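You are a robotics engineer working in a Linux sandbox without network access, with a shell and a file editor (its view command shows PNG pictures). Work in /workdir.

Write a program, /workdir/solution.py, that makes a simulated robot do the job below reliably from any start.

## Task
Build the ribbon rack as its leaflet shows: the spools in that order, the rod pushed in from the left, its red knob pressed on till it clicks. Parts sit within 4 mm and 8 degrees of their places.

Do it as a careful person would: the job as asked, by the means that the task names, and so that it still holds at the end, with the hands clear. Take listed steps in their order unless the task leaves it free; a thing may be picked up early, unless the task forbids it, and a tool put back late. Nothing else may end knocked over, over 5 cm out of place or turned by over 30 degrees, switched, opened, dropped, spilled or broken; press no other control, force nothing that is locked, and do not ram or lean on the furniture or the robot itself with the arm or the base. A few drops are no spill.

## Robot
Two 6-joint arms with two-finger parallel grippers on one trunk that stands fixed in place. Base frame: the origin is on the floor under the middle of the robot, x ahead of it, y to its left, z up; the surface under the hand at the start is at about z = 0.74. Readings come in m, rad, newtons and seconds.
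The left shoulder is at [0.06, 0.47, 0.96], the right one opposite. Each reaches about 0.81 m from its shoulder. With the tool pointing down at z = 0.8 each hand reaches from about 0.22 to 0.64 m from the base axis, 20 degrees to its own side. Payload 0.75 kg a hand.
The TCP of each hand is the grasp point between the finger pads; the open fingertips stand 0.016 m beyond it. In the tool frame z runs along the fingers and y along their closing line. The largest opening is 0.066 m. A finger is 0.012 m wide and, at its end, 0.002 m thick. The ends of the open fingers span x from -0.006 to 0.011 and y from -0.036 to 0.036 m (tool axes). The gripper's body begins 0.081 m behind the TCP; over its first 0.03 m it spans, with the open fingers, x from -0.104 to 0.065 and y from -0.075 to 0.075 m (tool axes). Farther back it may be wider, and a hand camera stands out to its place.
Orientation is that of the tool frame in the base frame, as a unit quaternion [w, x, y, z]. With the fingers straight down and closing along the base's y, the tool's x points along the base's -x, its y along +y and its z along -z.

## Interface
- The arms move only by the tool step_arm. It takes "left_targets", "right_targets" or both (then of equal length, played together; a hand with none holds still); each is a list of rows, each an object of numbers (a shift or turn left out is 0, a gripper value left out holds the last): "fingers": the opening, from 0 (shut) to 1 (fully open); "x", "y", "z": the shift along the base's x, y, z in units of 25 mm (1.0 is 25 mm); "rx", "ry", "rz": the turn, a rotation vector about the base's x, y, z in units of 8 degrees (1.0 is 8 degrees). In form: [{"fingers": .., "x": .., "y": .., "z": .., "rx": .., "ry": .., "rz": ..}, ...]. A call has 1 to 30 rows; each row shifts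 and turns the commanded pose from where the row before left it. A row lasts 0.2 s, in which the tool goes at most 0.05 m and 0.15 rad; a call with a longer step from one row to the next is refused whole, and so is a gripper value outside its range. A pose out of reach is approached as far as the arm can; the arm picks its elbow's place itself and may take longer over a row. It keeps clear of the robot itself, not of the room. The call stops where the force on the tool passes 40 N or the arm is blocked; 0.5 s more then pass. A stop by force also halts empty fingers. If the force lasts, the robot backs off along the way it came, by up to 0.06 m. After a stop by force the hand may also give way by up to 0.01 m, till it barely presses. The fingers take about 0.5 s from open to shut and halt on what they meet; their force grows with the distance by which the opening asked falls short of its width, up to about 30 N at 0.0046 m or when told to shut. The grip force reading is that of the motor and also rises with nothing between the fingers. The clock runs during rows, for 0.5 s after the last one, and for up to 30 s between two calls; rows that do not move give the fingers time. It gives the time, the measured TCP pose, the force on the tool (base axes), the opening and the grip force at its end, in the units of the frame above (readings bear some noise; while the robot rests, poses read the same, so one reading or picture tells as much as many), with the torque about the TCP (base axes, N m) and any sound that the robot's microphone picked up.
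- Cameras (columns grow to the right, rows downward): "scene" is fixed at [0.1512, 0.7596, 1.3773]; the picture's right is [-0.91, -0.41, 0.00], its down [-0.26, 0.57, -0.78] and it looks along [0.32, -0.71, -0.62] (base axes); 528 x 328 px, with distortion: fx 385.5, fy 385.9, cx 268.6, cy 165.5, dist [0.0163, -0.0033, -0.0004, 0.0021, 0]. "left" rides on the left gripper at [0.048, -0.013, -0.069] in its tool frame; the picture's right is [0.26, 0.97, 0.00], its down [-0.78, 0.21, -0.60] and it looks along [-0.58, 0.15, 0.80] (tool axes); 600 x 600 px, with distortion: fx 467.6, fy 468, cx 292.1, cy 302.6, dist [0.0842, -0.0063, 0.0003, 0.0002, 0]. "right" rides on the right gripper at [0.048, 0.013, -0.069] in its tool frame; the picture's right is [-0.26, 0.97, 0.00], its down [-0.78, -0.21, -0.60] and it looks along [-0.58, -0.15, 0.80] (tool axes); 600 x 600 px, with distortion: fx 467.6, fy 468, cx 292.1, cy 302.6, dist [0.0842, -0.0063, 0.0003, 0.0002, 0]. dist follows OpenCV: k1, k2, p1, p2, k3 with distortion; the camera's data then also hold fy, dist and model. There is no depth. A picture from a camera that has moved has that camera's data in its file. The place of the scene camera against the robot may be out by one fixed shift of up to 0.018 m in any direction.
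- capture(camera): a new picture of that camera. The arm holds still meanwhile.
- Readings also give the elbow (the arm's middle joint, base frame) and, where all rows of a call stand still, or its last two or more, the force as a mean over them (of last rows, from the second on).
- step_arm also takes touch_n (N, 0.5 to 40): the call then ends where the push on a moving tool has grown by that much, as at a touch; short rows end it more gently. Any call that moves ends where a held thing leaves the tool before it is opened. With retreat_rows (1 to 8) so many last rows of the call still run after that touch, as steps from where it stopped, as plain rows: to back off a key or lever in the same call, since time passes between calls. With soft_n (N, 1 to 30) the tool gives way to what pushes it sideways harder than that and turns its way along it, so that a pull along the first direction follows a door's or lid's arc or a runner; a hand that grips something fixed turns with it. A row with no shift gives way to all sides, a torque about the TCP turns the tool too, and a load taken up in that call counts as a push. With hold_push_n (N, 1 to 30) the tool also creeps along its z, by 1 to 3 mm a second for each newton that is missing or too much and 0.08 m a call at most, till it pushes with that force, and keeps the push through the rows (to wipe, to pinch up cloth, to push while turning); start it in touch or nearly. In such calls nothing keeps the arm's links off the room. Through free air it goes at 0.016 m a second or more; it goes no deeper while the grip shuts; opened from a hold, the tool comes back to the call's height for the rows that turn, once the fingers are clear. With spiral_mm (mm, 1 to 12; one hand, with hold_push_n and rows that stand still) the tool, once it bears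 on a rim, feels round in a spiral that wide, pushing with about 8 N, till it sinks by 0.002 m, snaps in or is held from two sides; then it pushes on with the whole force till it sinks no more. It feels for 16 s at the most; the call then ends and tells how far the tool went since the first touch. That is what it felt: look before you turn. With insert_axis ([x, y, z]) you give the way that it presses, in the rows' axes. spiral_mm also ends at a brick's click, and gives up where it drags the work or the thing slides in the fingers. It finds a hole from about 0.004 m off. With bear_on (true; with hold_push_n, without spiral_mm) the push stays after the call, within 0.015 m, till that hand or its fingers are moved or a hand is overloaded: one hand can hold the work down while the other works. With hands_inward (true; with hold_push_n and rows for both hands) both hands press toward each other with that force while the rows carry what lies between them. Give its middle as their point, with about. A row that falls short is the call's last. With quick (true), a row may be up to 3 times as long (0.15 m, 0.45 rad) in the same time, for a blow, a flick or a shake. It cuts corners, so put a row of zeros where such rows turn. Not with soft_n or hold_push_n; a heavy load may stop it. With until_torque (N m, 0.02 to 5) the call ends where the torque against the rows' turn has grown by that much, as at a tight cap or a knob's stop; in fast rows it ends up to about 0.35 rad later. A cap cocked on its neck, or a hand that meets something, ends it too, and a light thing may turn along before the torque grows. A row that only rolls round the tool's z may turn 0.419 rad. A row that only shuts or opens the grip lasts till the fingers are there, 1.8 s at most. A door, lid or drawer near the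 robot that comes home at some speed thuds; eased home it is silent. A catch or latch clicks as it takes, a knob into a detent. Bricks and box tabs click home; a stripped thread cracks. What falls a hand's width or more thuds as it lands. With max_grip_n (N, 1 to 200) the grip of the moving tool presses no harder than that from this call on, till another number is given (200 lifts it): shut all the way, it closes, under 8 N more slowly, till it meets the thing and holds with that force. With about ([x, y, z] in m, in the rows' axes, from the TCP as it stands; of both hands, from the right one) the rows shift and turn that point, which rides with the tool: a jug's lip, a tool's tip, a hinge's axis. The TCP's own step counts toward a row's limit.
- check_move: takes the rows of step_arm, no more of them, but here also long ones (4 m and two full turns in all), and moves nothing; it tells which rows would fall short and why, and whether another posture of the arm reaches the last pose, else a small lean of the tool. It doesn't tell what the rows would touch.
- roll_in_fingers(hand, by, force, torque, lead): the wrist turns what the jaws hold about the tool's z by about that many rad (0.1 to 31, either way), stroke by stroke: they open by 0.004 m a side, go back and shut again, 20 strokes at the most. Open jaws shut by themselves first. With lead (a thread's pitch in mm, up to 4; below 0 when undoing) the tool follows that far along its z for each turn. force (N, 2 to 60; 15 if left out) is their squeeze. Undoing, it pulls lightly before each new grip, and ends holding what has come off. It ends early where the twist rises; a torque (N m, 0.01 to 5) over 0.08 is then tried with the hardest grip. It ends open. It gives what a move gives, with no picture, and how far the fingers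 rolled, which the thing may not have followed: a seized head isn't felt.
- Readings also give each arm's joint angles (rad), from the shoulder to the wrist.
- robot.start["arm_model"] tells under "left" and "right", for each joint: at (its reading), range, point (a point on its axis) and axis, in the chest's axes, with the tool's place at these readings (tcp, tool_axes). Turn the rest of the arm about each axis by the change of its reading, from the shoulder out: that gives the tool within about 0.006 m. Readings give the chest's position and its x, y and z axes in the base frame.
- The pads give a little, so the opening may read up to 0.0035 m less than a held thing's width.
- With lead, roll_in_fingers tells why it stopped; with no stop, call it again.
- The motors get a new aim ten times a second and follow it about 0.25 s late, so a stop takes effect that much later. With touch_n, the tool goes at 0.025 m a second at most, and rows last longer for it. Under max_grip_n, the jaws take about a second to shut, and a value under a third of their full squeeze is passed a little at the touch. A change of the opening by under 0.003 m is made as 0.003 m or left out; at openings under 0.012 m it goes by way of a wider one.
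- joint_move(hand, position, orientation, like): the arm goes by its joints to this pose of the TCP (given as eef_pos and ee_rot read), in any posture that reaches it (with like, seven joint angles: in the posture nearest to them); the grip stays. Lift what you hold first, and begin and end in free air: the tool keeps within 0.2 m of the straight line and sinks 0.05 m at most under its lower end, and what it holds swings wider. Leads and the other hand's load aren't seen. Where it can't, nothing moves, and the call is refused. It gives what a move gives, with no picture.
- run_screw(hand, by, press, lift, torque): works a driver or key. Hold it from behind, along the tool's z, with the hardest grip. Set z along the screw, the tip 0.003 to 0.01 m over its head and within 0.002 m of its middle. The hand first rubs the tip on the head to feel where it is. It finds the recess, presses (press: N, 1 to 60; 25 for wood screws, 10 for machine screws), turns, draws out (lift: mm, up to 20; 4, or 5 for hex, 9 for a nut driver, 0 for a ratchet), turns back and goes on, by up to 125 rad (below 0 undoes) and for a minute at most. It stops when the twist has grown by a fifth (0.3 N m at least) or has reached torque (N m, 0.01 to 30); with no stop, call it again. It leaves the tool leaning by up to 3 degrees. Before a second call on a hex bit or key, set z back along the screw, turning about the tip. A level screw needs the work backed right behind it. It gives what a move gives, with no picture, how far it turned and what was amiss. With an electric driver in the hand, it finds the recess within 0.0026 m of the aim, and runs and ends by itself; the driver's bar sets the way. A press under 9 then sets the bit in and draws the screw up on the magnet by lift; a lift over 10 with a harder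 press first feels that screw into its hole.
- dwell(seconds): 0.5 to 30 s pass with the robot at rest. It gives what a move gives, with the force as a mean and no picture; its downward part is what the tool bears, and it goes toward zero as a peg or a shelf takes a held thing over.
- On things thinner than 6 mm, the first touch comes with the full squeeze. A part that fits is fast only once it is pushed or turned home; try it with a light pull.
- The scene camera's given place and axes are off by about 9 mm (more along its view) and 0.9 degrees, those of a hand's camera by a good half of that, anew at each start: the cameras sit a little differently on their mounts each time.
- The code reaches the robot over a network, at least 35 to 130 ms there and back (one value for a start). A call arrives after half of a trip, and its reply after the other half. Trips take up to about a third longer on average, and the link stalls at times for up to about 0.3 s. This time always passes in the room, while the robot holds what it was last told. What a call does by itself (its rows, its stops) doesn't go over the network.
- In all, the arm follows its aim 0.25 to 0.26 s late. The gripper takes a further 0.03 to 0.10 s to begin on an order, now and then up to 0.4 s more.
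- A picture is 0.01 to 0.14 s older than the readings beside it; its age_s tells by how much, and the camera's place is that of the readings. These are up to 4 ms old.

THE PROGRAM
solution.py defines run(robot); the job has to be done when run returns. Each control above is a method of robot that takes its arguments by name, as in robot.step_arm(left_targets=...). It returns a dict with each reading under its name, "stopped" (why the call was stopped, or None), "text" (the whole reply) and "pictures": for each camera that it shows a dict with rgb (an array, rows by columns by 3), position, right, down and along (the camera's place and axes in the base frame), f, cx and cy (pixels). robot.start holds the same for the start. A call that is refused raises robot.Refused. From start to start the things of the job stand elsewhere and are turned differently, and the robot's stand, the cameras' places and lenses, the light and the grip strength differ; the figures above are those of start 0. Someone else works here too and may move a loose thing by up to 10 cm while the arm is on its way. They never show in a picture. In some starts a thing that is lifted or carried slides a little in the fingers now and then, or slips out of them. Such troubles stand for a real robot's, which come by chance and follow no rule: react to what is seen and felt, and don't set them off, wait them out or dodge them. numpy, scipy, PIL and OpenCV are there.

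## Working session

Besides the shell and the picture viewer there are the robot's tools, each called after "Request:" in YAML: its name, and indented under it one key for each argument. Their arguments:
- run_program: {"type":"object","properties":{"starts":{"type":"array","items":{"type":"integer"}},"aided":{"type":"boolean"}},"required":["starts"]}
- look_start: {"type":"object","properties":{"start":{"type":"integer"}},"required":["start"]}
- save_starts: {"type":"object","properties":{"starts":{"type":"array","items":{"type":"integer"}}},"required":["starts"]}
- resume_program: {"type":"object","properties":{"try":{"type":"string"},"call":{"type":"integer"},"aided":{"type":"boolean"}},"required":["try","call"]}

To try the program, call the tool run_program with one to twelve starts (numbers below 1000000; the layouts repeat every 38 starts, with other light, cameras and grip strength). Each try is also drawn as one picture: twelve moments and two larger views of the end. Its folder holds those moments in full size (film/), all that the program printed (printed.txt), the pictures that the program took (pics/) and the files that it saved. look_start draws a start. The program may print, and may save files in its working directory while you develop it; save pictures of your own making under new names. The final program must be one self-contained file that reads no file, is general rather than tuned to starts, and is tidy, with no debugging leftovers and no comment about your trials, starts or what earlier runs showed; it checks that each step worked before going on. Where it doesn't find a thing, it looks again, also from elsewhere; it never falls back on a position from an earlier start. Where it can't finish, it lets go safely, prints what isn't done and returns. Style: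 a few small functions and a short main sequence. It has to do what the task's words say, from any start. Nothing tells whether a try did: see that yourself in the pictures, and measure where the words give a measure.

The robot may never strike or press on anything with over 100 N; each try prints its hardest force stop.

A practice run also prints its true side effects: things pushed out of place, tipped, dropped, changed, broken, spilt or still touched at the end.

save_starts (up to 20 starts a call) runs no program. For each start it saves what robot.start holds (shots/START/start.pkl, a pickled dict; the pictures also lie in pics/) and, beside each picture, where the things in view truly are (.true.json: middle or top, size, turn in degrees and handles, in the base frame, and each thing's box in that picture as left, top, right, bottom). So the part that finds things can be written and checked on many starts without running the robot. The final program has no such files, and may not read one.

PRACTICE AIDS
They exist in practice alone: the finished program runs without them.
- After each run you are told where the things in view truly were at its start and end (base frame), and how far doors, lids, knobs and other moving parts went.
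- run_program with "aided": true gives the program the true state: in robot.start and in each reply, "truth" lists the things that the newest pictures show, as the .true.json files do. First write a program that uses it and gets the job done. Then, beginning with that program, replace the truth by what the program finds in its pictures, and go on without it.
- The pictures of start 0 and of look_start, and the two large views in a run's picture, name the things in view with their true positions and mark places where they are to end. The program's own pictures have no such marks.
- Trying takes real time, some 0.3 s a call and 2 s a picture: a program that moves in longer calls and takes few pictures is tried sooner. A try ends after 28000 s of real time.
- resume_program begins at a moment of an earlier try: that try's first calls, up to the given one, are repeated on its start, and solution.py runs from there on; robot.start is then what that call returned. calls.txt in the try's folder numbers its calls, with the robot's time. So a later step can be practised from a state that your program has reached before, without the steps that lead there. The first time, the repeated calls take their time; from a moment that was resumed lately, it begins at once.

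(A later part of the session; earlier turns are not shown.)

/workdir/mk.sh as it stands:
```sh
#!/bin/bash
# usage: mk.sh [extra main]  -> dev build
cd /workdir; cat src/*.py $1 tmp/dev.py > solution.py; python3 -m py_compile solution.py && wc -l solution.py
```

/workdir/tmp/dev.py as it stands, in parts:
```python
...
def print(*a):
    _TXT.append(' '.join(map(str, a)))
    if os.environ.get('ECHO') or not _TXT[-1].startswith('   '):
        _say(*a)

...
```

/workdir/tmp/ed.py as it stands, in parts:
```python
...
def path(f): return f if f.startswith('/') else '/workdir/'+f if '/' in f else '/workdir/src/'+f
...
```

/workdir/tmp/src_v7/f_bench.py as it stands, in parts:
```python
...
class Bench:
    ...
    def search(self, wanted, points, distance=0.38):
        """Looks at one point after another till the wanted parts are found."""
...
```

View /workdir/tmp/a.png

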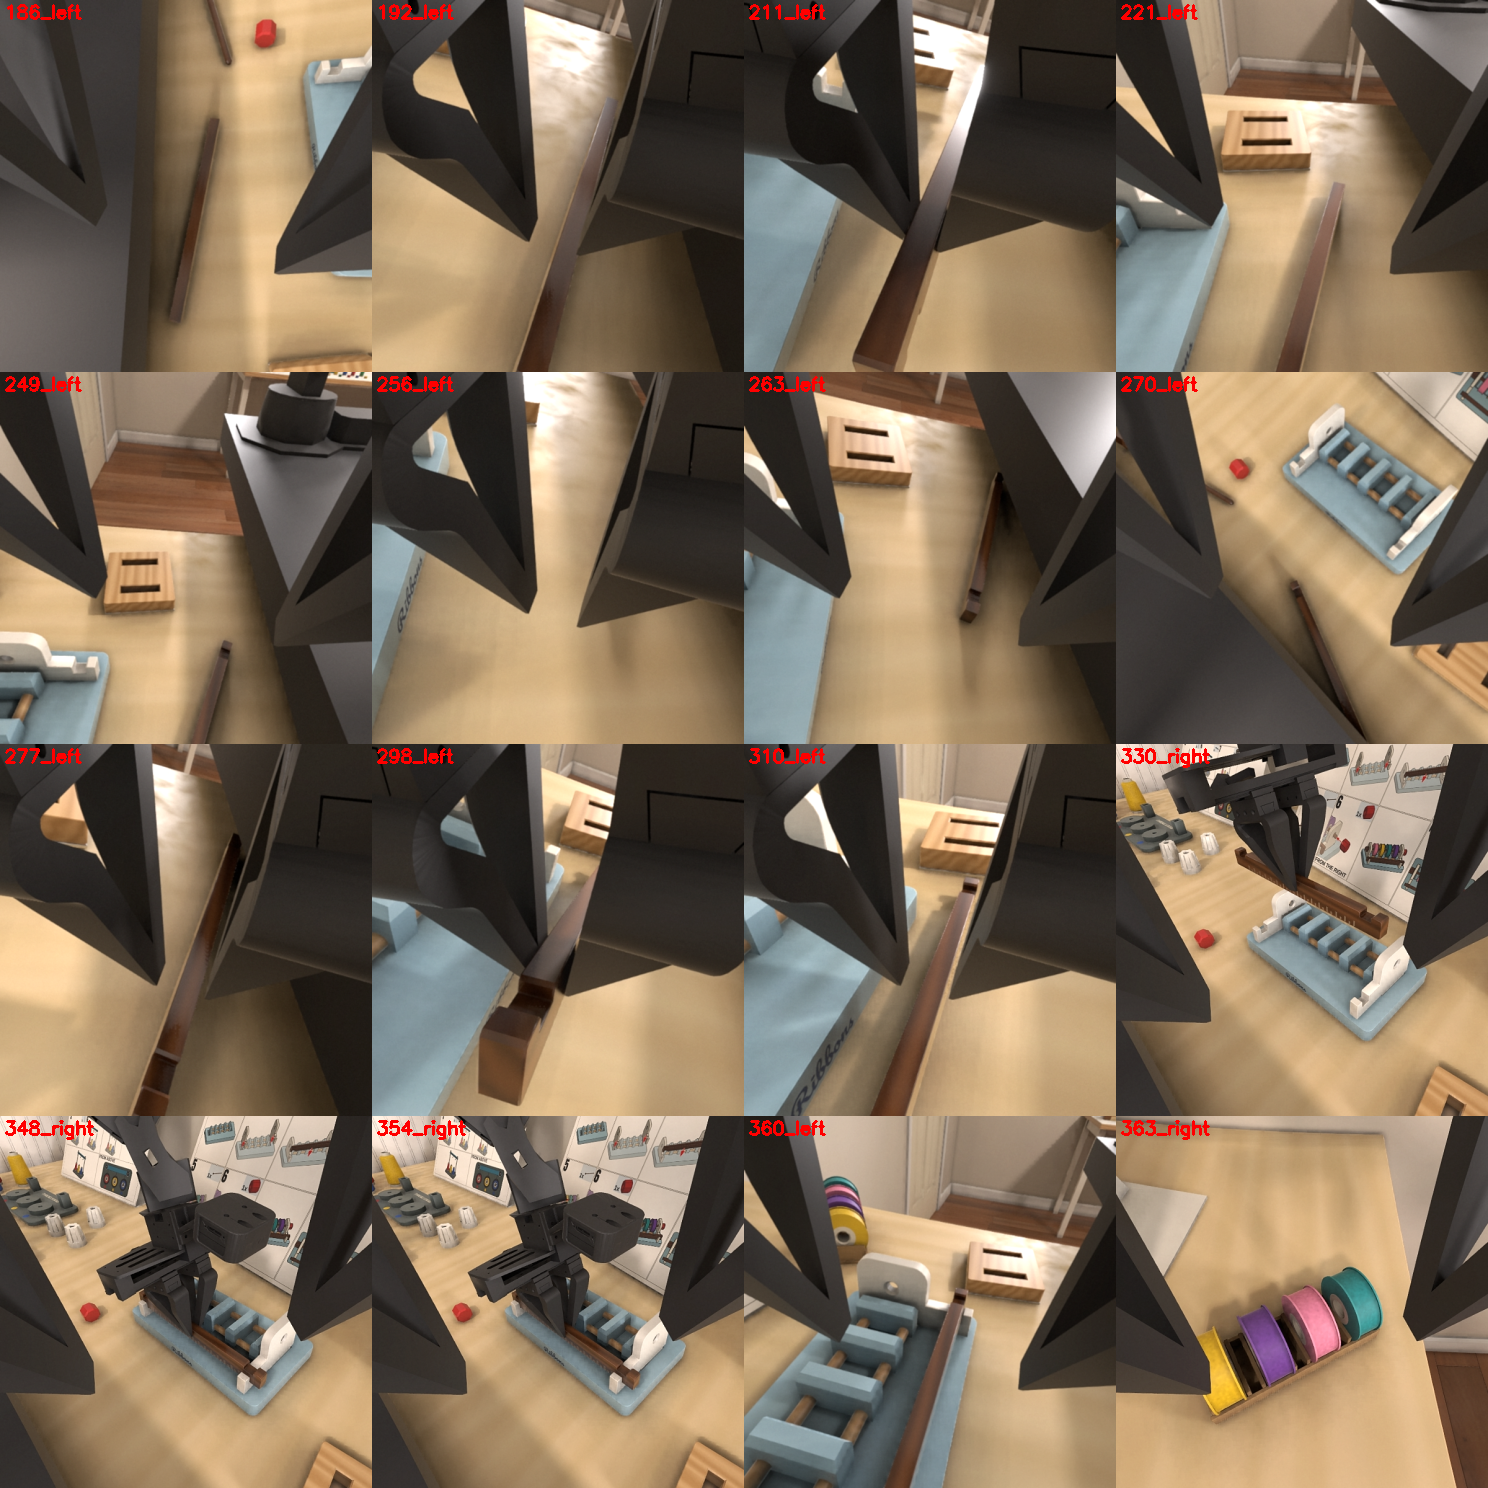

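```bash
cd /workdir; for f in $(grep -l "held thing left" runs/0*/printed.txt); do d=$(dirname $f); echo -n "$d: "; if [ -f $d/log.txt ]; then grep -B400 -m1 "held thing left" $d/log.txt | grep -E "== (grasp|put|set_down|thread|press)" | tail -1 | cut -c1-60 | tr '\n' ' '; fi; grep -m1 -o "row [0-9]* ([a-z]* hand): the held" $f; done; ls -d runs/0[2-3]* | wc -l; echo; python3 - <<'EOF'
import glob,re,numpy as np
for f in sorted(glob.glob('/workdir/runs/02[3-7]*/log.txt')+glob.glob('/workdir/runs/03[03]*/log.txt')):
    L=open(f).read().split('\n'); out=[]; on=False
    for l in L:
        if '== put' in l: on='measuring bar' in l
        elif '== ' in l and 'verify' not in l: on=False
        if on and l.startswith('   down'): out.append(re.sub(r'\s+',' ',l[8:]))
        if on and l.startswith('   lies measuring'): out.append('LIES '+re.sub(r'\s+',' ',l[22:])); on=False
    if len(out)!=2: print(f.split('/')[3], ' | '.join(out))
EOF
```

```text
runs/026_start1057:    == put #548 t=815 right purple spool tcp [536. -11. 813.] row 1 (right hand): the held
row 1 (right hand): the held
runs/028_start1090:    == set_down #109 t=191 right right end plate tcp [393.  9 row 17 (right hand): the held
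row 17 (right hand): the held
runs/028_start1095:    == put #160 t=350 right right end plate tcp [537. -46. 80 row 8 (right hand): the held
row 8 (right hand): the held
runs/035_start3066: row 7 (left hand): the held
runs/035_start3068: row 7 (left hand): the held
102

024_start0 
024_start13 
024_start34 [ 0.6 0.1 -1.7]
024_start8 [2.4 0.4 2.2] | [ 0.7 -0.2 -1. ] | [ 0.6 -2.9 3.7]
025_start3 [-0.1 -0.5 14.6] 15.2 | [ 1.2 -0.9 2.9] 3.0 | [ 1.3 -1. 2.8] 3.0 | [ 1.3 -1. 2.6] 2.7 | LIES [ 1.5 0. -0.3 0.5 -3.4 0.3]
025_start31 
026_start1032 [1. 1.4 3.5] 4.0 | [ 1. 0.7 -0.7] -0.4 | LIES [ 0.3 0.5 -0.1 -0.3 -3. -0.2]
026_start1042 [0.6 2.9 3.4] 3.8 | [ 0.7 1.9 -1. ] -0.8 | LIES [ 0.5 0.6 -0.2 -0.6 1.4 -0.1]
026_start1057 [-0.6 -0.5 4.6] 8.4 | [-0.1 0.6 -0.8] 0.0 | LIES [ 1.1 0. -0.3 0.4 -3.4 0.2]
027_start1044 [ 2.2 -1.7 9.4] 9.5 | [ 2. -1.6 5.2] 11.6 | [ 2.1 -1.3 9.8] 11.0 | [ 0.7 -0. -0.1] -0.0 | LIES [ 0.5 -0. -0.2 0.3 0.3 0.3]
030_start2016 [ 2.4 -1. 10.1] 10.3 | [ 2.7 -1.1 10.1] 10.3 | LIES [ 0.2 0. -0.4 0.2 0.1 0.1]
033_start2052 [ 2.4 -1. 8.9] 9.3 | [ 2.6 -0.7 4.5] 11.9 | [ 0.6 -0.7 -0.3] 0.2 | LIES [ 0.6 0.3 -0.6 -0.5 -1.5 -0.1]
033_start2055 [ 0.7 -2.3 3.5] 3.8 | [ 0.9 -1.3 -0.2] 0.2 | LIES [ 0.4 0.1 -0.1 -0. -0.3 0.1]
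033_start2062 [1.9 2. 7.8] 12.7 | [ 0.6 -1.1 4.8] 5.1 | [0.4 1. 0.1] 0.3 | LIES [ 0.2 0.6 -0.6 0.5 -2.5 0.5]
```

```bash
cd /workdir; sed -n '160,186p' runs/035_start3066/calls.txt | awk '{printf "%s:%s%s ", $1, $2, ($4=="capture"?"C":"")}'; echo; sed -n '215,252p' runs/035_start3068/calls.txt | awk '{printf "%s:%s%s ", $1, $2, ($4=="capture"?"C":"")}'; echo; cat tmp/main_drop.py; python3 - <<'EOF'
import glob,re,numpy as np
G=[];D=[]
for f in sorted(glob.glob('/workdir/runs/02[5-7]*/log.txt')+glob.glob('/workdir/runs/03[03]*/log.txt')):
    L=open(f).read().split('\n'); on=False; first=False
    for l in L:
        if '== put' in l: on='measuring bar' in l; first=on
        elif '== ' in l and 'verify' not in l: on=False
        if on and first and l.startswith('   down'): D.append([float(x) for x in re.search(r'\[(.*?)\]',l).group(1).split()]); first=False
D=np.array(D); print(len(D), D.mean(0).round(2), D.std(0).round(2))
EOF
```

```text
160:265.5 161:265.6C 162:298.6 163:298.7C 164:301.2 165:301.3C 166:302.6 167:303.5 168:304.3 169:305.2 170:306.0 171:306.8 172:307.7 173:308.6 174:309.5 175:310.3 176:311.2 177:312.0 178:312.9 179:313.7 180:314.6 181:315.4 182:316.2 183:317.1 184:318.5 185:320.6 186:324.6 
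215:348.1 216:348.2C 217:351.2 218:351.3C 219:373.0 220:373.1C 221:375.7 222:375.8C 223:377.3 224:378.2 225:379.2 226:381.7 227:383.5 228:384.4 229:384.5C 230:390.2 231:390.4C 232:395.9 233:396.0C 234:414.1 235:414.2C 236:435.9 237:436.0C 238:454.5 239:454.7C 240:457.1 241:457.3C 242:458.5 243:459.4 244:460.2 245:461.1 246:461.9 247:462.8 248:463.6 249:464.4 250:465.3 251:466.1 252:467.0 


# ---- dev: emulated drops and moved things
LIMIT = 3000
_send0, _locate0 = Arm.send, Bench.locate
_D = {}


def _setup(bench):
    if not _D:
        rng = np.random.default_rng(int(bench.robot.start['pictures']['left']['rgb'].astype(np.int64).sum()))
        order = rng.permutation(9)
        _D.update(rng=rng, drop={bench.parts[i]: int(rng.integers(1, 5)) for i in order[:NDROP]}, move={bench.parts[i] for i in order[NDROP:NDROP + NMOVE]}, bench=bench)
        print('PLAN drop', {p.name: k for p, k in _D['drop'].items()}, 'move', [p.name for p in _D['move']])


def _send(self, rows, touching=False, opening=None):
    part = self.load
    if part is not None and part in _D.get('drop', {}) and opening is None and self.opening > 0.003 and not (part.kind is ROD and _D['bench'].parts[-1].handled):
        near = norm((inv(_D['bench'].base.pose @ part.place) @ part.pose)[:3, 3] / MM - part.kind.entry) < 16
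        if _D['drop'][part] <= 0 or near:
            del _D['drop'][part]
            k = int(_D['rng'].integers(0, len(rows))) if not near else 0
            _send0(self, rows[:k] or [{}], False)
            tipped = 0
            if not near and carry(part.pose, part.kind.shape.corners)[:, 2].min() > TABLE + 0.02 and part.kind not in (BAR, ROD):
                for _ in range(20):
                    tipped = _D['rng'].uniform(25, 45) * _D['rng'].choice([-1, 1])
                    T = shift(z=15) @ self.pose @ turn('x', tipped)
                    if np.isfinite(self.strain(T)) and T[2, 3] > TABLE + 0.07:
                        _send0(self, self.rows(self.line(T, 15)))
                        break
                    tipped = 0
            low = carry(part.pose, part.kind.shape.corners)[:, 2].min()
            print('DROP', part.name, 'at', (part.middle() * 1e3).round(), 'rel base', ((part.middle() - _D['bench'].base.middle()) * 1e3).round(), 'low', round((low - TABLE) * 1e3), 'tipped', round(tipped))
            _send0(self, [{}, {}], True, self.opening + 0.005)
            _send0(self, [{}], True, 0)
            raise Trouble('emulated drop')
        _D['drop'][part] -= 1
    return _send0(self, rows, touching, opening)


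def _locate1(bench, part):
    _setup(bench)
    _locate0(bench, part)
    if part in _D['move'] and not part.handled:
        _D['move'].discard(part)
        a = _D['rng'].uniform(0, 6.28)
        d = _D['rng'].uniform(20, 90) * np.array([np.cos(a), np.sin(a)])
        print('MOVE', part.name, d.round())
        c = pose(part.middle())
        part.suppose(shift(*d) @ c @ turn('z', _D['rng'].uniform(-25, 25)) @ inv(c) @ part.pose, 1, 1)


Arm.send, Bench.locate = _send, _locate1
NDROP, NMOVE = 3, 1
50 [0.67 0.04 0.67] [0.67 1.12 3.51]
```

```bash
cd /workdir; echo "
LIMIT = 620" > tmp/main_lim.py; ./mk.sh tmp/main_lim.py
```

```text
1831 solution.py
```

Request:
run_program:
  starts: [3066,3068]
  aided: true

```text
start 3066: the program crashed; ended at 624 s after 405 calls; force stops 0; side effects: rr teal is still touched; picture: runs/036_start3066/film.png
truly, at the start (base frame, m): end plate middle [0.43, -0.095, 0.779], turned -114.0 degrees; end plate middle [0.41, -0.139, 0.779], turned -114.0 degrees; measuring bar middle [0.321, 0.003, 0.749], turned -86.0 degrees; ribbon spool middle [0.595, -0.167, 0.771], turned -179.0 degrees; ribbon spool middle [0.594, -0.095, 0.771], turned -179.0 degrees; ribbon spool middle [0.595, -0.203, 0.771], turned -179.0 degrees; ribbon spool middle [0.594, -0.131, 0.771], turned -179.0 degrees; ribbon rod middle [0.321, 0.273, 0.748], turned 98.0 degrees; rod knob middle [0.4, 0.182, 0.751], turned 174.0 degrees; ribbon rack base middle [0.493, 0.095, 0.762], turned -90.0 degrees; slotted holder middle [0.437, -0.125, 0.75], turned -114.0 degrees; spool pin middle [0.385, 0.49, 0.781], turned 0.0 degrees
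truly, at the end (base frame, m): end plate middle [0.488, 0.18, 0.779], turned -90.0 degrees; end plate middle [0.486, 0.01, 0.779], turned -90.0 degrees; measuring bar middle [0.454, 0.094, 0.776], turned -90.0 degrees; ribbon spool middle [0.506, 0.148, 0.791], turned 180.0 degrees; ribbon spool middle [0.505, 0.112, 0.791], turned 0.0 degrees; ribbon spool middle [0.505, 0.075, 0.871], turned 16.0 degrees; ribbon spool middle [0.594, -0.132, 0.771], turned 0.0 degrees; ribbon rod middle [0.321, 0.273, 0.748], turned 98.0 degrees; rod knob middle [0.4, 0.182, 0.751], turned 174.0 degrees; ribbon rack base middle [0.493, 0.095, 0.762], turned -90.0 degrees; slotted holder middle [0.436, -0.126, 0.75], turned -114.0 degrees; ribbon rack leaflet middle [0.776, 0.06, 0.873], turned -81.0 degrees; card reel holder middle [0.594, -0.15, 0.751], turned -89.0 degrees; cone holder middle [0.495, 0.485, 0.76], turned 0.0 degrees; spool pin middle [0.385, 0.49, 0.781], turned 0.0 degrees
calls 406 clock 624.0 real 1048 cpu 87
Traceback (most recent call last):
  File "solution.py", line 1782, in run
    _run(_Robot(robot))
    ~~~~^^^^^^^^^^^^^^^
  File "solution.py", line 1626, in run
    build_in(bench, part)
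    ~~~~~~~~^^^^^^^^^^^^^
  File "solution.py", line 1604, in build_in
    {ROD: thread, KNOB: press}.get(part.kind, put)(bench, fetch(bench, part))
    ~~~~~~~~~~~~~~~~~~~~~~~~~~~~~~~~~~~~~~~~~~~~~~^^^^^^^^^^^^^^^^^^^^^^^^^^^
  File "solution.py", line 1763, in g
    return f(*a, **k)
  File "solution.py", line 1394, in put
    approach(bench, leg)
    ~~~~~~~~^^^^^^^^^^^^
  File "solution.py", line 1380, in approach
    load, rack = sight_load(bench, leg.part)
                 ~~~~~~~~~~^^^^^^^^^^^^^^^^^
  File "solution.py", line 1268, in sight_load
    view = arm.look()
  File "solution.py", line 675, in look
    picture = self.robot.capture(camera=self.side)['pictures'][self.side]
              ~~~~~~~~~~~~~~~~~~^^^^^^^^^^^^^^^^^^
  File "solution.py", line 1668, in call
    raise SystemError('dev time limit')
SystemError: dev time limit

start 3068: the program crashed; ended at 620 s after 412 calls; force stops 0; side effects: none; picture: runs/036_start3068/film.png
truly, at the start (base frame, m): end plate middle [0.3, -0.096, 0.779], turned -83.0 degrees; end plate middle [0.306, -0.144, 0.779], turned -83.0 degrees; measuring bar middle [0.218, 0.047, 0.749], turned -102.0 degrees; ribbon spool middle [0.539, -0.153, 0.771], turned -150.0 degrees; ribbon spool middle [0.503, -0.091, 0.771], turned -150.0 degrees; ribbon spool middle [0.557, -0.184, 0.771], turned -150.0 degrees; ribbon spool middle [0.521, -0.122, 0.771], turned -150.0 degrees; ribbon rod middle [0.233, 0.324, 0.748], turned 104.0 degrees; rod knob middle [0.298, 0.252, 0.751], turned 154.0 degrees; slotted holder middle [0.321, -0.118, 0.75], turned -83.0 degrees; card reel holder middle [0.53, -0.137, 0.751], turned -60.0 degrees; ribbon rack base middle [0.393, 0.095, 0.762], turned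 -90.0 degrees
truly, at the end (base frame, m): end plate middle [0.387, 0.18, 0.779], turned -90.0 degrees; end plate middle [0.387, 0.01, 0.779], turned -90.0 degrees; measuring bar middle [0.354, 0.094, 0.776], turned -90.0 degrees; ribbon spool middle [0.405, 0.148, 0.791], turned 0.0 degrees; ribbon spool middle [0.405, 0.112, 0.791], turned 180.0 degrees; ribbon spool middle [0.558, -0.184, 0.771], turned 25.0 degrees; ribbon spool middle [0.522, -0.122, 0.771], turned -156.0 degrees; ribbon rod middle [0.233, 0.324, 0.748], turned 104.0 degrees; rod knob middle [0.298, 0.252, 0.751], turned 154.0 degrees; card reel holder middle [0.531, -0.137, 0.751], turned -60.0 degrees; spool pin middle [0.285, 0.49, 0.781], turned 0.0 degrees; spool pin middle [0.285, 0.53, 0.781], turned 0.0 degrees; spool pin middle [0.285, 0.57, 0.781], turned 0.0 degrees; pin holder middle [0.285, 0.53, 0.751], turned -90.0 degrees; cone holder middle [0.395, 0.485, 0.76], turned 0.0 degrees; slotted holder middle [0.321, -0.119, 0.75], turned -83.0 degrees
calls 413 clock 620.4 real 1057 cpu 91
Traceback (most recent call last):
  File "solution.py", line 1782, in run
    _run(_Robot(robot))
    ~~~~^^^^^^^^^^^^^^^
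  File "solution.py", line 1626, in run
    build_in(bench, part)
    ~~~~~~~~^^^^^^^^^^^^^
  File "solution.py", line 1604, in build_in
    {ROD: thread, KNOB: press}.get(part.kind, put)(bench, fetch(bench, part))
                                                          ~~~~~^^^^^^^^^^^^^
  File "solution.py", line 1349, in fetch
    pick_up(bench, leg)
    ~~~~~~~^^^^^^^^^^^^
  File "solution.py", line 1341, in pick_up
    grasp(bench, arm, part, leg.take)
    ~~~~~^^^^^^^^^^^^^^^^^^^^^^^^^^^^
  File "solution.py", line 1763, in g
    return f(*a, **k)
  File "solution.py", line 1281, in grasp
    arm.feed(part.pose @ grip, -arm.pose[:3, 2])
    ~~~~~~~~^^^^^^^^^^^^^^^^^^^^^^^^^^^^^^^^^^^^
  File "solution.py", line 748, in feed
    self.send(self.rows([self.joints(shift(*trim + wanted * side) @ T)]), touching=True)
    ~~~~~~~~~^^^^^^^^^^^^^^^^^^^^^^^^^^^^^^^^^^^^^^^^^^^^^^^^^^^^^^^^^^^^^^^^^^^^^^^^^^^
  File "solution.py", line 709, in send
    reply = self.robot.step_arm(**{self.side + '_targets': rows[first:first + 30]})
  File "solution.py", line 1668, in call
    raise SystemError('dev time limit')
SystemError: dev time limit
```

```bash
cd /workdir; python3 - <<'EOF'
import glob,os
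for run,lo,hi in [('035_start3066',158,187),('035_start3068',219,250)]:
    pics=sorted(int(os.path.basename(f).split('_')[0]) for f in glob.glob(f'runs/{run}/pics/*.png'))[3:]
    calls=[l.split() for l in open(f'runs/{run}/calls.txt')]
    caps=[i for i,c in enumerate(calls) if c[3]=='capture']
    m=dict(zip(caps,pics)); a=[i for i in caps if m[i]==lo][0]; b=[i for i in caps if m[i]>=hi-1][0]
    print(run,' '.join(f"{calls[i][0]}:{float(calls[i][1])-float(calls[i-1][1]):.1f}"+(f'C{m[i]}' if i in m else '') for i in range(a,b+1)))
EOF
grep -A6 "== grasp.*measuring" runs/036_start3066/log.txt | cut -c1-170 | head -20; grep -h "gripped 0.00" runs/03[036]*/log.txt | cut -c1-80 | awk '$2>0.0075 && $2<0.0099' | head -40 | awk '{printf "%s ", $2}'
```

```text
035_start3066 131:0.2C158 132:2.4 133:0.2C160 134:1.4 135:0.8 136:0.9 137:0.8 138:0.9 139:0.8 140:0.9 141:0.8 142:0.9 143:0.8 144:0.8 145:0.9 146:0.8 147:0.8 148:0.9 149:1.1 150:2.4 151:0.8 152:0.9 153:1.0 154:2.3 155:2.0 156:0.8 157:0.2C186
035_start3068 188:0.1C219 189:4.3 190:0.1C221 191:2.3 192:0.1C223 193:1.2 194:0.8 195:0.9 196:0.8 197:0.9 198:0.8 199:0.8 200:0.9 201:0.8 202:1.0 203:0.8 204:0.8 205:0.9 206:0.8 207:1.1 208:2.1 209:2.4 210:0.8 211:0.9 212:1.0 213:2.5 214:1.8 215:0.9 216:0.1C249
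   == grasp #135 t=239 left measuring bar w 0.01 tcp [322.  -0. 761.] yaw -87 tilt 10 lean 0
   ov34 #137 l base             NO m 1.00 d 0.95 sh 0.03 su 0 step [ 0.9  0.6  0.1 -0.  -0.   0.1] at [494.3  91.6 762. ] yaw 89.0 ERR [ 1.3 -3.4 -0. ] (yaw -90.0 tilt 0)
   ov34 #137 l measuring bar    ok m 0.71 d 0.75 sh 0.61 su 1 step [ 1.1 -0.  -0.8  0.1 -0.3  0.4] at [322.5   2.3 749. ] yaw 93.8 ERR [ 1.5 -0.7  0. ] (yaw -86.0 tilt 0)
   ov35 #139 l measuring bar    ok m 0.43 d 0.62 sh 0.70 su 0 step [-0.3 -0.9 -0.7  0.1  0.   0.1] at [322.4   1.2 749. ] yaw 94.0 ERR [ 1.4 -1.8 -0. ] (yaw -86.0 tilt 0)
   feed [-1.7  9.1 31.5]
   feed [ 1.   4.7 30.7]
   feed [ 0.4  2.1 30.1]
0.0093 0.0093 0.0093 0.0089 0.0091 0.0094 0.0088 0.0092 0.0091 0.0088 0.0088 0.0088 0.0094 0.0092 0.0095 0.0092 0.0092 0.0092 0.0092 0.009 0.009 0.0094 0.0094 0.0093 0.0093 0.0093 0.009 0.0092 0.0092 0.0092 0.0092 0.0088 0.0092 0.0092 0.0094 0.0094 0.0094 0.0089 0.0092 0.0092 
```

```bash
cd /workdir; wc -l src/*.py; cat fin.sh mk.sh; cat src/a_geometry.py src/b_kinds.py
```

```text
  208 src/a_geometry.py
   92 src/b_kinds.py
  202 src/c_vision.py
   67 src/d_belief.py
  230 src/e_arm.py
  310 src/f_bench.py
  127 src/g_plan.py
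  298 src/h_act.py
  100 src/i_main.py
 1634 total
#!/bin/bash
# tidy build, without the debug prints
cd /workdir; cat src/*.py | grep -v -E "^\s*print\('(   |on rim|rod caught|no click)" > solution.py; python3 -m py_compile solution.py && wc -l solution.py
#!/bin/bash
# usage: mk.sh [extra main]  -> dev build
cd /workdir; cat src/*.py $1 tmp/dev.py > solution.py; python3 -m py_compile solution.py && wc -l solution.py
"""Builds the ribbon rack: end plates, measuring bar, spools, rod and knob.

The hand cameras find each part by its colour and outline. One Kalman filter holds the parts' poses
together with the errors of the arms' joints and camera mounts, so every picture also calibrates the
arm that took it. A part that no single hand can both fetch and fit is set down between the arms and
taken again. Lengths are in metres, but shapes and shifts are written in millimetres.
"""
from contextlib import suppress

import cv2
import numpy as np
from numpy.linalg import inv, norm
from scipy.linalg import block_diag
from scipy.spatial import ConvexHull
from scipy.spatial.transform import Rotation

MM = 0.001
DEG = np.pi / 180
TABLE = 0.74
SIDES = ('left', 'right')


class Trouble(Exception):
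    """A step did not work out."""


# ---------------------------------------------------------------- poses

def pose(position, rotation=np.eye(3)):
    T = np.zeros(np.broadcast_shapes(np.shape(position)[:-1], np.shape(rotation)[:-2]) + (4, 4))
    T[..., :3, :3], T[..., :3, 3], T[..., 3, 3] = rotation, position, 1
    return T


def shift(x=0, y=0, z=0):
    return pose(np.array([x, y, z]) * MM)


def spin(axis, angle):
    i = 'xyz'.index(axis)
    j, k = (i + 1) % 3, (i + 2) % 3
    R = np.zeros(np.shape(angle) + (3, 3))
    R[..., i, i] = 1
    R[..., j, j] = R[..., k, k] = np.cos(angle)
    R[..., k, j], R[..., j, k] = np.sin(angle), -np.sin(angle)
    return R


def turn(axis, degrees):
    return pose(np.zeros(3), spin(axis, np.asarray(degrees) * DEG))


def twist(step):
    return pose(step[..., :3], Rotation.from_rotvec(step[..., 3:]).as_matrix())


def between(A, B):
    """The shift and rotation vector that lead from A to B, in A's axes."""
    T = inv(A) @ B
    return np.r_[T[:3, 3], Rotation.from_matrix(T[:3, :3]).as_rotvec()]


def adjoint(T):
    R = T[:3, :3]
    return np.block([[R, np.cross(T[:3, 3], R.T).T], [np.zeros((3, 3)), R]])


def carry(T, points):
    return points @ np.swapaxes(T[..., :3, :3], -1, -2) + T[..., None, :3, 3]


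def unit(v):
    return v / (norm(v, axis=-1, keepdims=True) + 1e-12)


def dot(a, b):
    return np.sum(a * b, -1)


def doubt(T, frame, mm, degrees):
    """Covariance of pose T, from standard deviations along and about the axes of a frame."""
    A = adjoint(inv(T) @ frame) * np.r_[np.multiply(mm, [MM] * 3), np.multiply(degrees, [DEG] * 3)]
    return A @ A.T


# ---------------------------------------------------------------- shapes

class Shape:
    """Convex solids and printed loops, with sample points along their edges, but none below z = cut."""

    def __init__(self, solids, loops=(), gap=2.0, cut=-np.inf):
        self.solids = [np.array(corners, float) * MM for corners in solids]
        self.corners = np.concatenate(self.solids)
        self.planes, edges = [], []
        for corners in self.solids:
            hull = ConvexHull(corners)
            normals = hull.equations[:, :3]
            self.planes.append(np.unique(hull.equations.round(6), axis=0))
            edges += [(*corners[np.delete(hull.simplices[face], k)], normals[face], normals[other])
                      for (face, k), other in np.ndenumerate(hull.neighbors)
                      if other > face and normals[face] @ normals[other] < 0.9999]
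        for loop, normal in loops:
            loop = np.array(loop, float) * MM
            edges += [(a, b, normal, normal) for a, b in zip(loop, np.roll(loop, 1, 0))]
        samples = []
        for a, b, one, two in edges:
            count = max(1, round(norm(b - a) / (gap * MM)))
            samples += [(a + (b - a) * (i + 0.5) / count, unit(b - a), one, two) for i in range(count)]
        points, along, one, two = np.swapaxes(samples, 0, 1)
        bend = dot(one, two)[:, None]
        printed = bend[:, 0] > 0.99999
        seam = (self.holds(points + 2e-4 * (one - unit(two - bend * one)))
                | self.holds(points + 2e-4 * (two - unit(one - bend * two))))
        keep = (printed | ~seam) & (points[:, 2] > cut * MM)
        self.points, self.along, self.one, self.two, self.sharp = (
            x[keep] for x in (points, along, one, two, printed | (bend[:, 0] < 0.8)))

    def holds(self, points, grow=0):
        return np.any([(points @ p[:, :3].T + p[:, 3]).max(1) < grow for p in self.planes], 0)

    def hides(self, eye, points, grow=-1e-4):
        hidden = np.zeros(len(points), bool)
        for planes in self.planes:
            a, b = (x @ planes[:, :3].T + planes[:, 3] - grow for x in (eye, points))
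            cut = a / np.where(a == b, 1e-12, a - b)
            hidden |= np.where(b < a, cut, 0).max(1, initial=0) < np.where(b >= a, cut, 1).min(1, initial=1)
        return hidden

    def seen_from(self, eye):
        """Indices of the samples on visible edges, and which of them lie on an outline."""
        ray = unit(eye - self.points)
        a, b = dot(ray, self.one), dot(ray, self.two)
        index = np.flatnonzero((a * b < 0) | (self.sharp & (a > 0.05) & (b > 0.05)))
        index = index[~self.hides(eye, self.points[index])]
        return index, (a * b < 0)[index]


def prism(profile, axis, low, high):
    return [np.insert(np.array(p, float), 'xyz'.index(axis), h) for h in (low, high) for p in profile]


def box(xs, ys, zs):
    return [(x, y, z) for x in xs for y in ys for z in zs]


def arc(centre, radius, first, last, count):
    angles = np.linspace(first, last, count) * DEG
    return list(np.c_[np.cos(angles), np.sin(angles)] * radius + centre)


def lathe(profile, sides, centre=(0, 0)):
    """A solid about the y axis, from (y, radius) pairs; it has a flat at the bottom."""
    half = 180 / sides
    return [(x, y, z) for y, radius in profile
            for x, z in arc(centre, radius / np.cos(half * DEG), half - 90, 270 - half, sides)]


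def circle(y, radius):
    return lathe([(y, radius)], 20), (0, np.sign(y), 0)


def base_shape():
    rim = [p for k, corner in enumerate([(50, 100), (-50, 100), (-50, -100), (50, -100)])
           for p in arc(corner, 8, 90 * k, 90 * k + 90, 5)]
    solids = [prism(rim, 'z', 2, 20)] + [lathe([(-72, 4), (72, 4)], 16, (x, 25)) for x in (-4, 28)]
    for y in range(-72, 73, 36):
        a, b = max(y - 7.4, -77), min(y + 7.4, 77)
        solids.append(box((-11, 35), (a, b), (20, 39)) + box((-9, 33), (a + 3, b - 3), [44]))
    slots = [([(x, side * y, 20) for x, y in [(-10.6, 78.5), (33.4, 78.5), (33.4, 91.2), (-10.6, 91.2)]], (0, 0, 1))
             for side in (-1, 1)]
    return Shape(solids, slots, gap=3)


def plate_shape():
    body = [(28, -31), (-28, -31)] + arc((16.5, 11.4), 11.5, 0, 90, 6) + arc((-16.5, 11.4), 11.5, 90, 180, 6)
    tab = [(-21, -31), (21, -31), (21, -45), (19, -47), (-19, -47), (-21, -45)]
    arm = [box((a, b), (-5, 5), (-31, top)) for a, b, top in [(-46.7, -28, -9.5), (-58.3, -46.7, -19.3),
                                                              (-65, -58.3, -9.5)]]
    return Shape([prism(p, 'y', -5, 5) for p in (body, tab)] + arm, [circle(y, 6.5) for y in (-5, 5)])


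def bar_shape():
    feet = [box((-5, 5), ys, (-9, -5)) for ys in [(-100, -91), (-79, 79), (91, 100)]]
    return Shape([box((-5, 5), (-100, 100), (-5, 9))] + feet)


def spool_shape():
    flanges = [lathe([(s * 10, 26.5), (s * 9, 26.5)], 48) for s in (-1, 1)]
    return Shape(flanges + [lathe([(-9, 25.5), (9, 25.5)], 48)], [circle(y, 13) for y in (-10, 10)], gap=3)


def octagon(half):
    return lathe([(-half, 9.6), (2 - half, 11), (half - 2, 11), (half, 9.6)], 8)


def finger_shape(opening, top=-70):
    """The two tapered fingers in the tool's frame, from their tips back to z = top."""
    k = (16 - top) / 50
    finger = np.array(box((-0.5, 9.8), (0, 1.3), [16])
                      + box((-0.5 - 17 * k, 9.8 + 10 * k), (4.7 * k, 1.3 + 21.9 * k), [top]))
    return Shape([(finger + (0, opening / MM / 2 + 0.1, 0)) * (1, side, 1) for side in (-1, 1)], cut=top + 1)


def hand_shape():
    """What stands behind the fingers: their rail, the two camera mounts and the wrist."""
    return Shape([box((-35, 35), (-75, 75), (-65, -111)), box((-104, 0), (-25, 25), (-85, -111)),
                  box((0, 70), (-32, 32), (-55, -111)), box((-35, 35), (-35, 35), (-111, -230))], gap=20)


# ---------------------------------------------------------------- the kit

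PAD = shift(4.6, 0, 12)    # where the fingers bear on a part, in the tool's frame


def grips(closing, width, centre=(0, 0, 0), back=0, angles=range(0, 360, 5), lean=0, sides=(0, 180), final=True):
    """Tool poses in a part's frame that close along one of its axes.

    Angle 0 comes from above. Only a final grip may be used to fit the part into the rack.
    """
    frame = shift(*centre) @ turn('y', lean) @ {'x': turn('z', -90), 'y': np.eye(4), 'z': turn('x', 90)}[closing]
    return [(frame @ turn('z', side) @ turn('y', 180 - angle) @ shift(z=-back) @ inv(PAD), width * MM, final)
            for side in sides for angle in angles]


def leaning_grips(width, centres):
    """For long parts that lie so near the robot that an upright hand would not fit."""
    return [grip for centre in centres for lean in (-24, -12, 0, 12, 24)
            for grip in grips('x', width, centre, angles=(0, 10), lean=lean, final=False)]


class Kind:
    """What is known of a sort of part. Its axes are those of the rack: x ahead, y left, z up.

    rests: how it can lie on the table, the upright way first
    keeps: for each axis, whether it must point as in the rack (1), may be reversed (2) or is free (0)
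    entry: how far it is from its place when it first meets the rack, in mm
    tilt: the tool's best tilt for it, in degrees
    nest: the holder in which it stands at first
    fitters: the hands that may fit it
    clarity: how well a picture must bear it out for it to count as found; more where other things have its colour
    """

    def __init__(self, shape, rests, keeps=(1, 1, 1), holds=(), entry=(0, 0, 0), tilt=0, nest=None, fitters=SIDES,
                 clarity=0.3):
        self.shape, self.rests, self.keeps, self.entry, self.clarity = shape, rests, keeps, np.array(entry), clarity
        self.tilt, self.nest, self.fitters, self.length = tilt, nest, fitters, np.ptp(shape.corners, axis=0).max()
        if holds:
            self.grips, self.widths, self.final = map(np.array, zip(*holds))
            change = self.grips[None] @ inv(self.grips)[:, None]
            alike = (self.misturn(change) < 0.01) & (norm(change[..., :3, 3], axis=-1) < 1e-4)
            self.unlike = np.where(alike, 0, np.inf)

    def misturn(self, T):
        """How far T turns the part, leaving out what its symmetry allows."""
        cosines = [(1 + 0 * T[..., i, i], T[..., i, i], abs(T[..., i, i]))[keep] for i, keep in enumerate(self.keeps)]
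        return np.arccos(np.clip(np.min(cosines, 0), -1, 1))


def lying(height, axis='x', degrees=0):
    return shift(z=TABLE / MM + height) @ turn(axis, degrees)


TILTS = range(-25, 51, 5)
BASE = Kind(base_shape(), [lying(0)], clarity=0.55)
PLATE = Kind(plate_shape(), [lying(47), lying(5, 'x', 90), lying(5, 'x', -90)],
             holds=grips('y', 10, (-14, 0, 2)) + grips('x', 56, (0, 0, 4), back=4, final=False),
             entry=(0, 0, 16), tilt=10, nest=Shape([box((-40, 40), (-23, 23), (-51, -31))]), clarity=0.7)
BAR = Kind(bar_shape(), [lying(9), lying(5, 'y', 90), lying(5, 'y', -90)], (0, 2, 1),
           grips('x', 10, (0, 0, -1), angles=TILTS) + leaning_grips(10, [(0, y, 3) for y in (-55, 0, 55)]),
           entry=(0, 0, 14.5), tilt=15)
SPOOL = Kind(spool_shape(), [lying(26.5), lying(10, 'x', 90)], (0, 2, 0),
             grips('y', 20, back=14) + grips('x', 51, final=False),
             entry=(0, 0, 19.5), tilt=10, nest=Shape([box((-25, 25), (-19, 19), (-31, -9))]))
ROD = Kind(Shape([octagon(9), lathe([(-9, 3.6), (-198.5, 3.6), (-201, 1.8)], 12)]), [lying(11, 'x', 2)], (0, 1, 0),
           grips('x', 22, angles=range(15, 46, 5), sides=[0]) + leaning_grips(22, [(0, 0, 2)])
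           + leaning_grips(7.2, [(0, y, 1.5) for y in (-60, -110)]),
           entry=(0, 192, 0), tilt=25, fitters=['left'])
KNOB = Kind(Shape([octagon(10)], gap=1), [lying(11), lying(10, 'x', 90), lying(10, 'x', -90)], (0, 1, 0),
            grips('x', 22, angles=range(15, 51, 5), sides=[180]) + leaning_grips(22, [(0, 0, 2)])
            + grips('x', 22, final=False),
            entry=(0, -10, 0), tilt=25, fitters=['right'])

# The leaflet's steps: name, kind, colour and place in the base's frame.
STEPS = [('left end plate', PLATE, 'white', shift(12, 85, 51)),
         ('right end plate', PLATE, 'white', shift(12, -85, 51)),
         ('measuring bar', BAR, 'brown', shift(-40, 0, 36.2)),
         ('pink spool', SPOOL, 'pink', shift(12, 54, 51)),
         ('yellow spool', SPOOL, 'yellow', shift(12, 18, 51)),
         ('teal spool', SPOOL, 'teal', shift(12, -18, 51)),
         ('purple spool', SPOOL, 'purple', shift(12, -54, 51)),
         ('rod', ROD, 'brown', shift(12, 99, 51)),
         ('knob', KNOB, 'red', shift(12, -102, 51))]

# Mean and spread of log(red / green), log(green / blue) and log brightness, relative to the table top.
COLOURS = {'table': (0, 0, -0.1, 0.04, 0.05, 0.35), 'wood': (0.11, 0.11, -0.3, 0.04, 0.07, 0.3),
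           'brown': (0.17, 0.02, -0.7, 0.07, 0.1, 0.25), 'white': (-0.09, -0.18, 0, 0.04, 0.06, 0.4),
           'black': (-0.08, -0.2, -1.1, 0.08, 0.08, 0.25), 'blue': (-0.28, -0.3, -0.15, 0.07, 0.07, 0.4),
           'teal': (-0.8, -0.23, -0.5, 0.2, 0.08, 0.4), 'purple': (0.2, -0.72, -0.5, 0.1, 0.16, 0.4),
           'pink': (0.34, -0.36, -0.15, 0.1, 0.09, 0.35), 'yellow': (0.07, 0.75, -0.3, 0.07, 0.25, 0.4),
           'red': (0.78, -0.17, -0.65, 0.18, 0.1, 0.35)}
```

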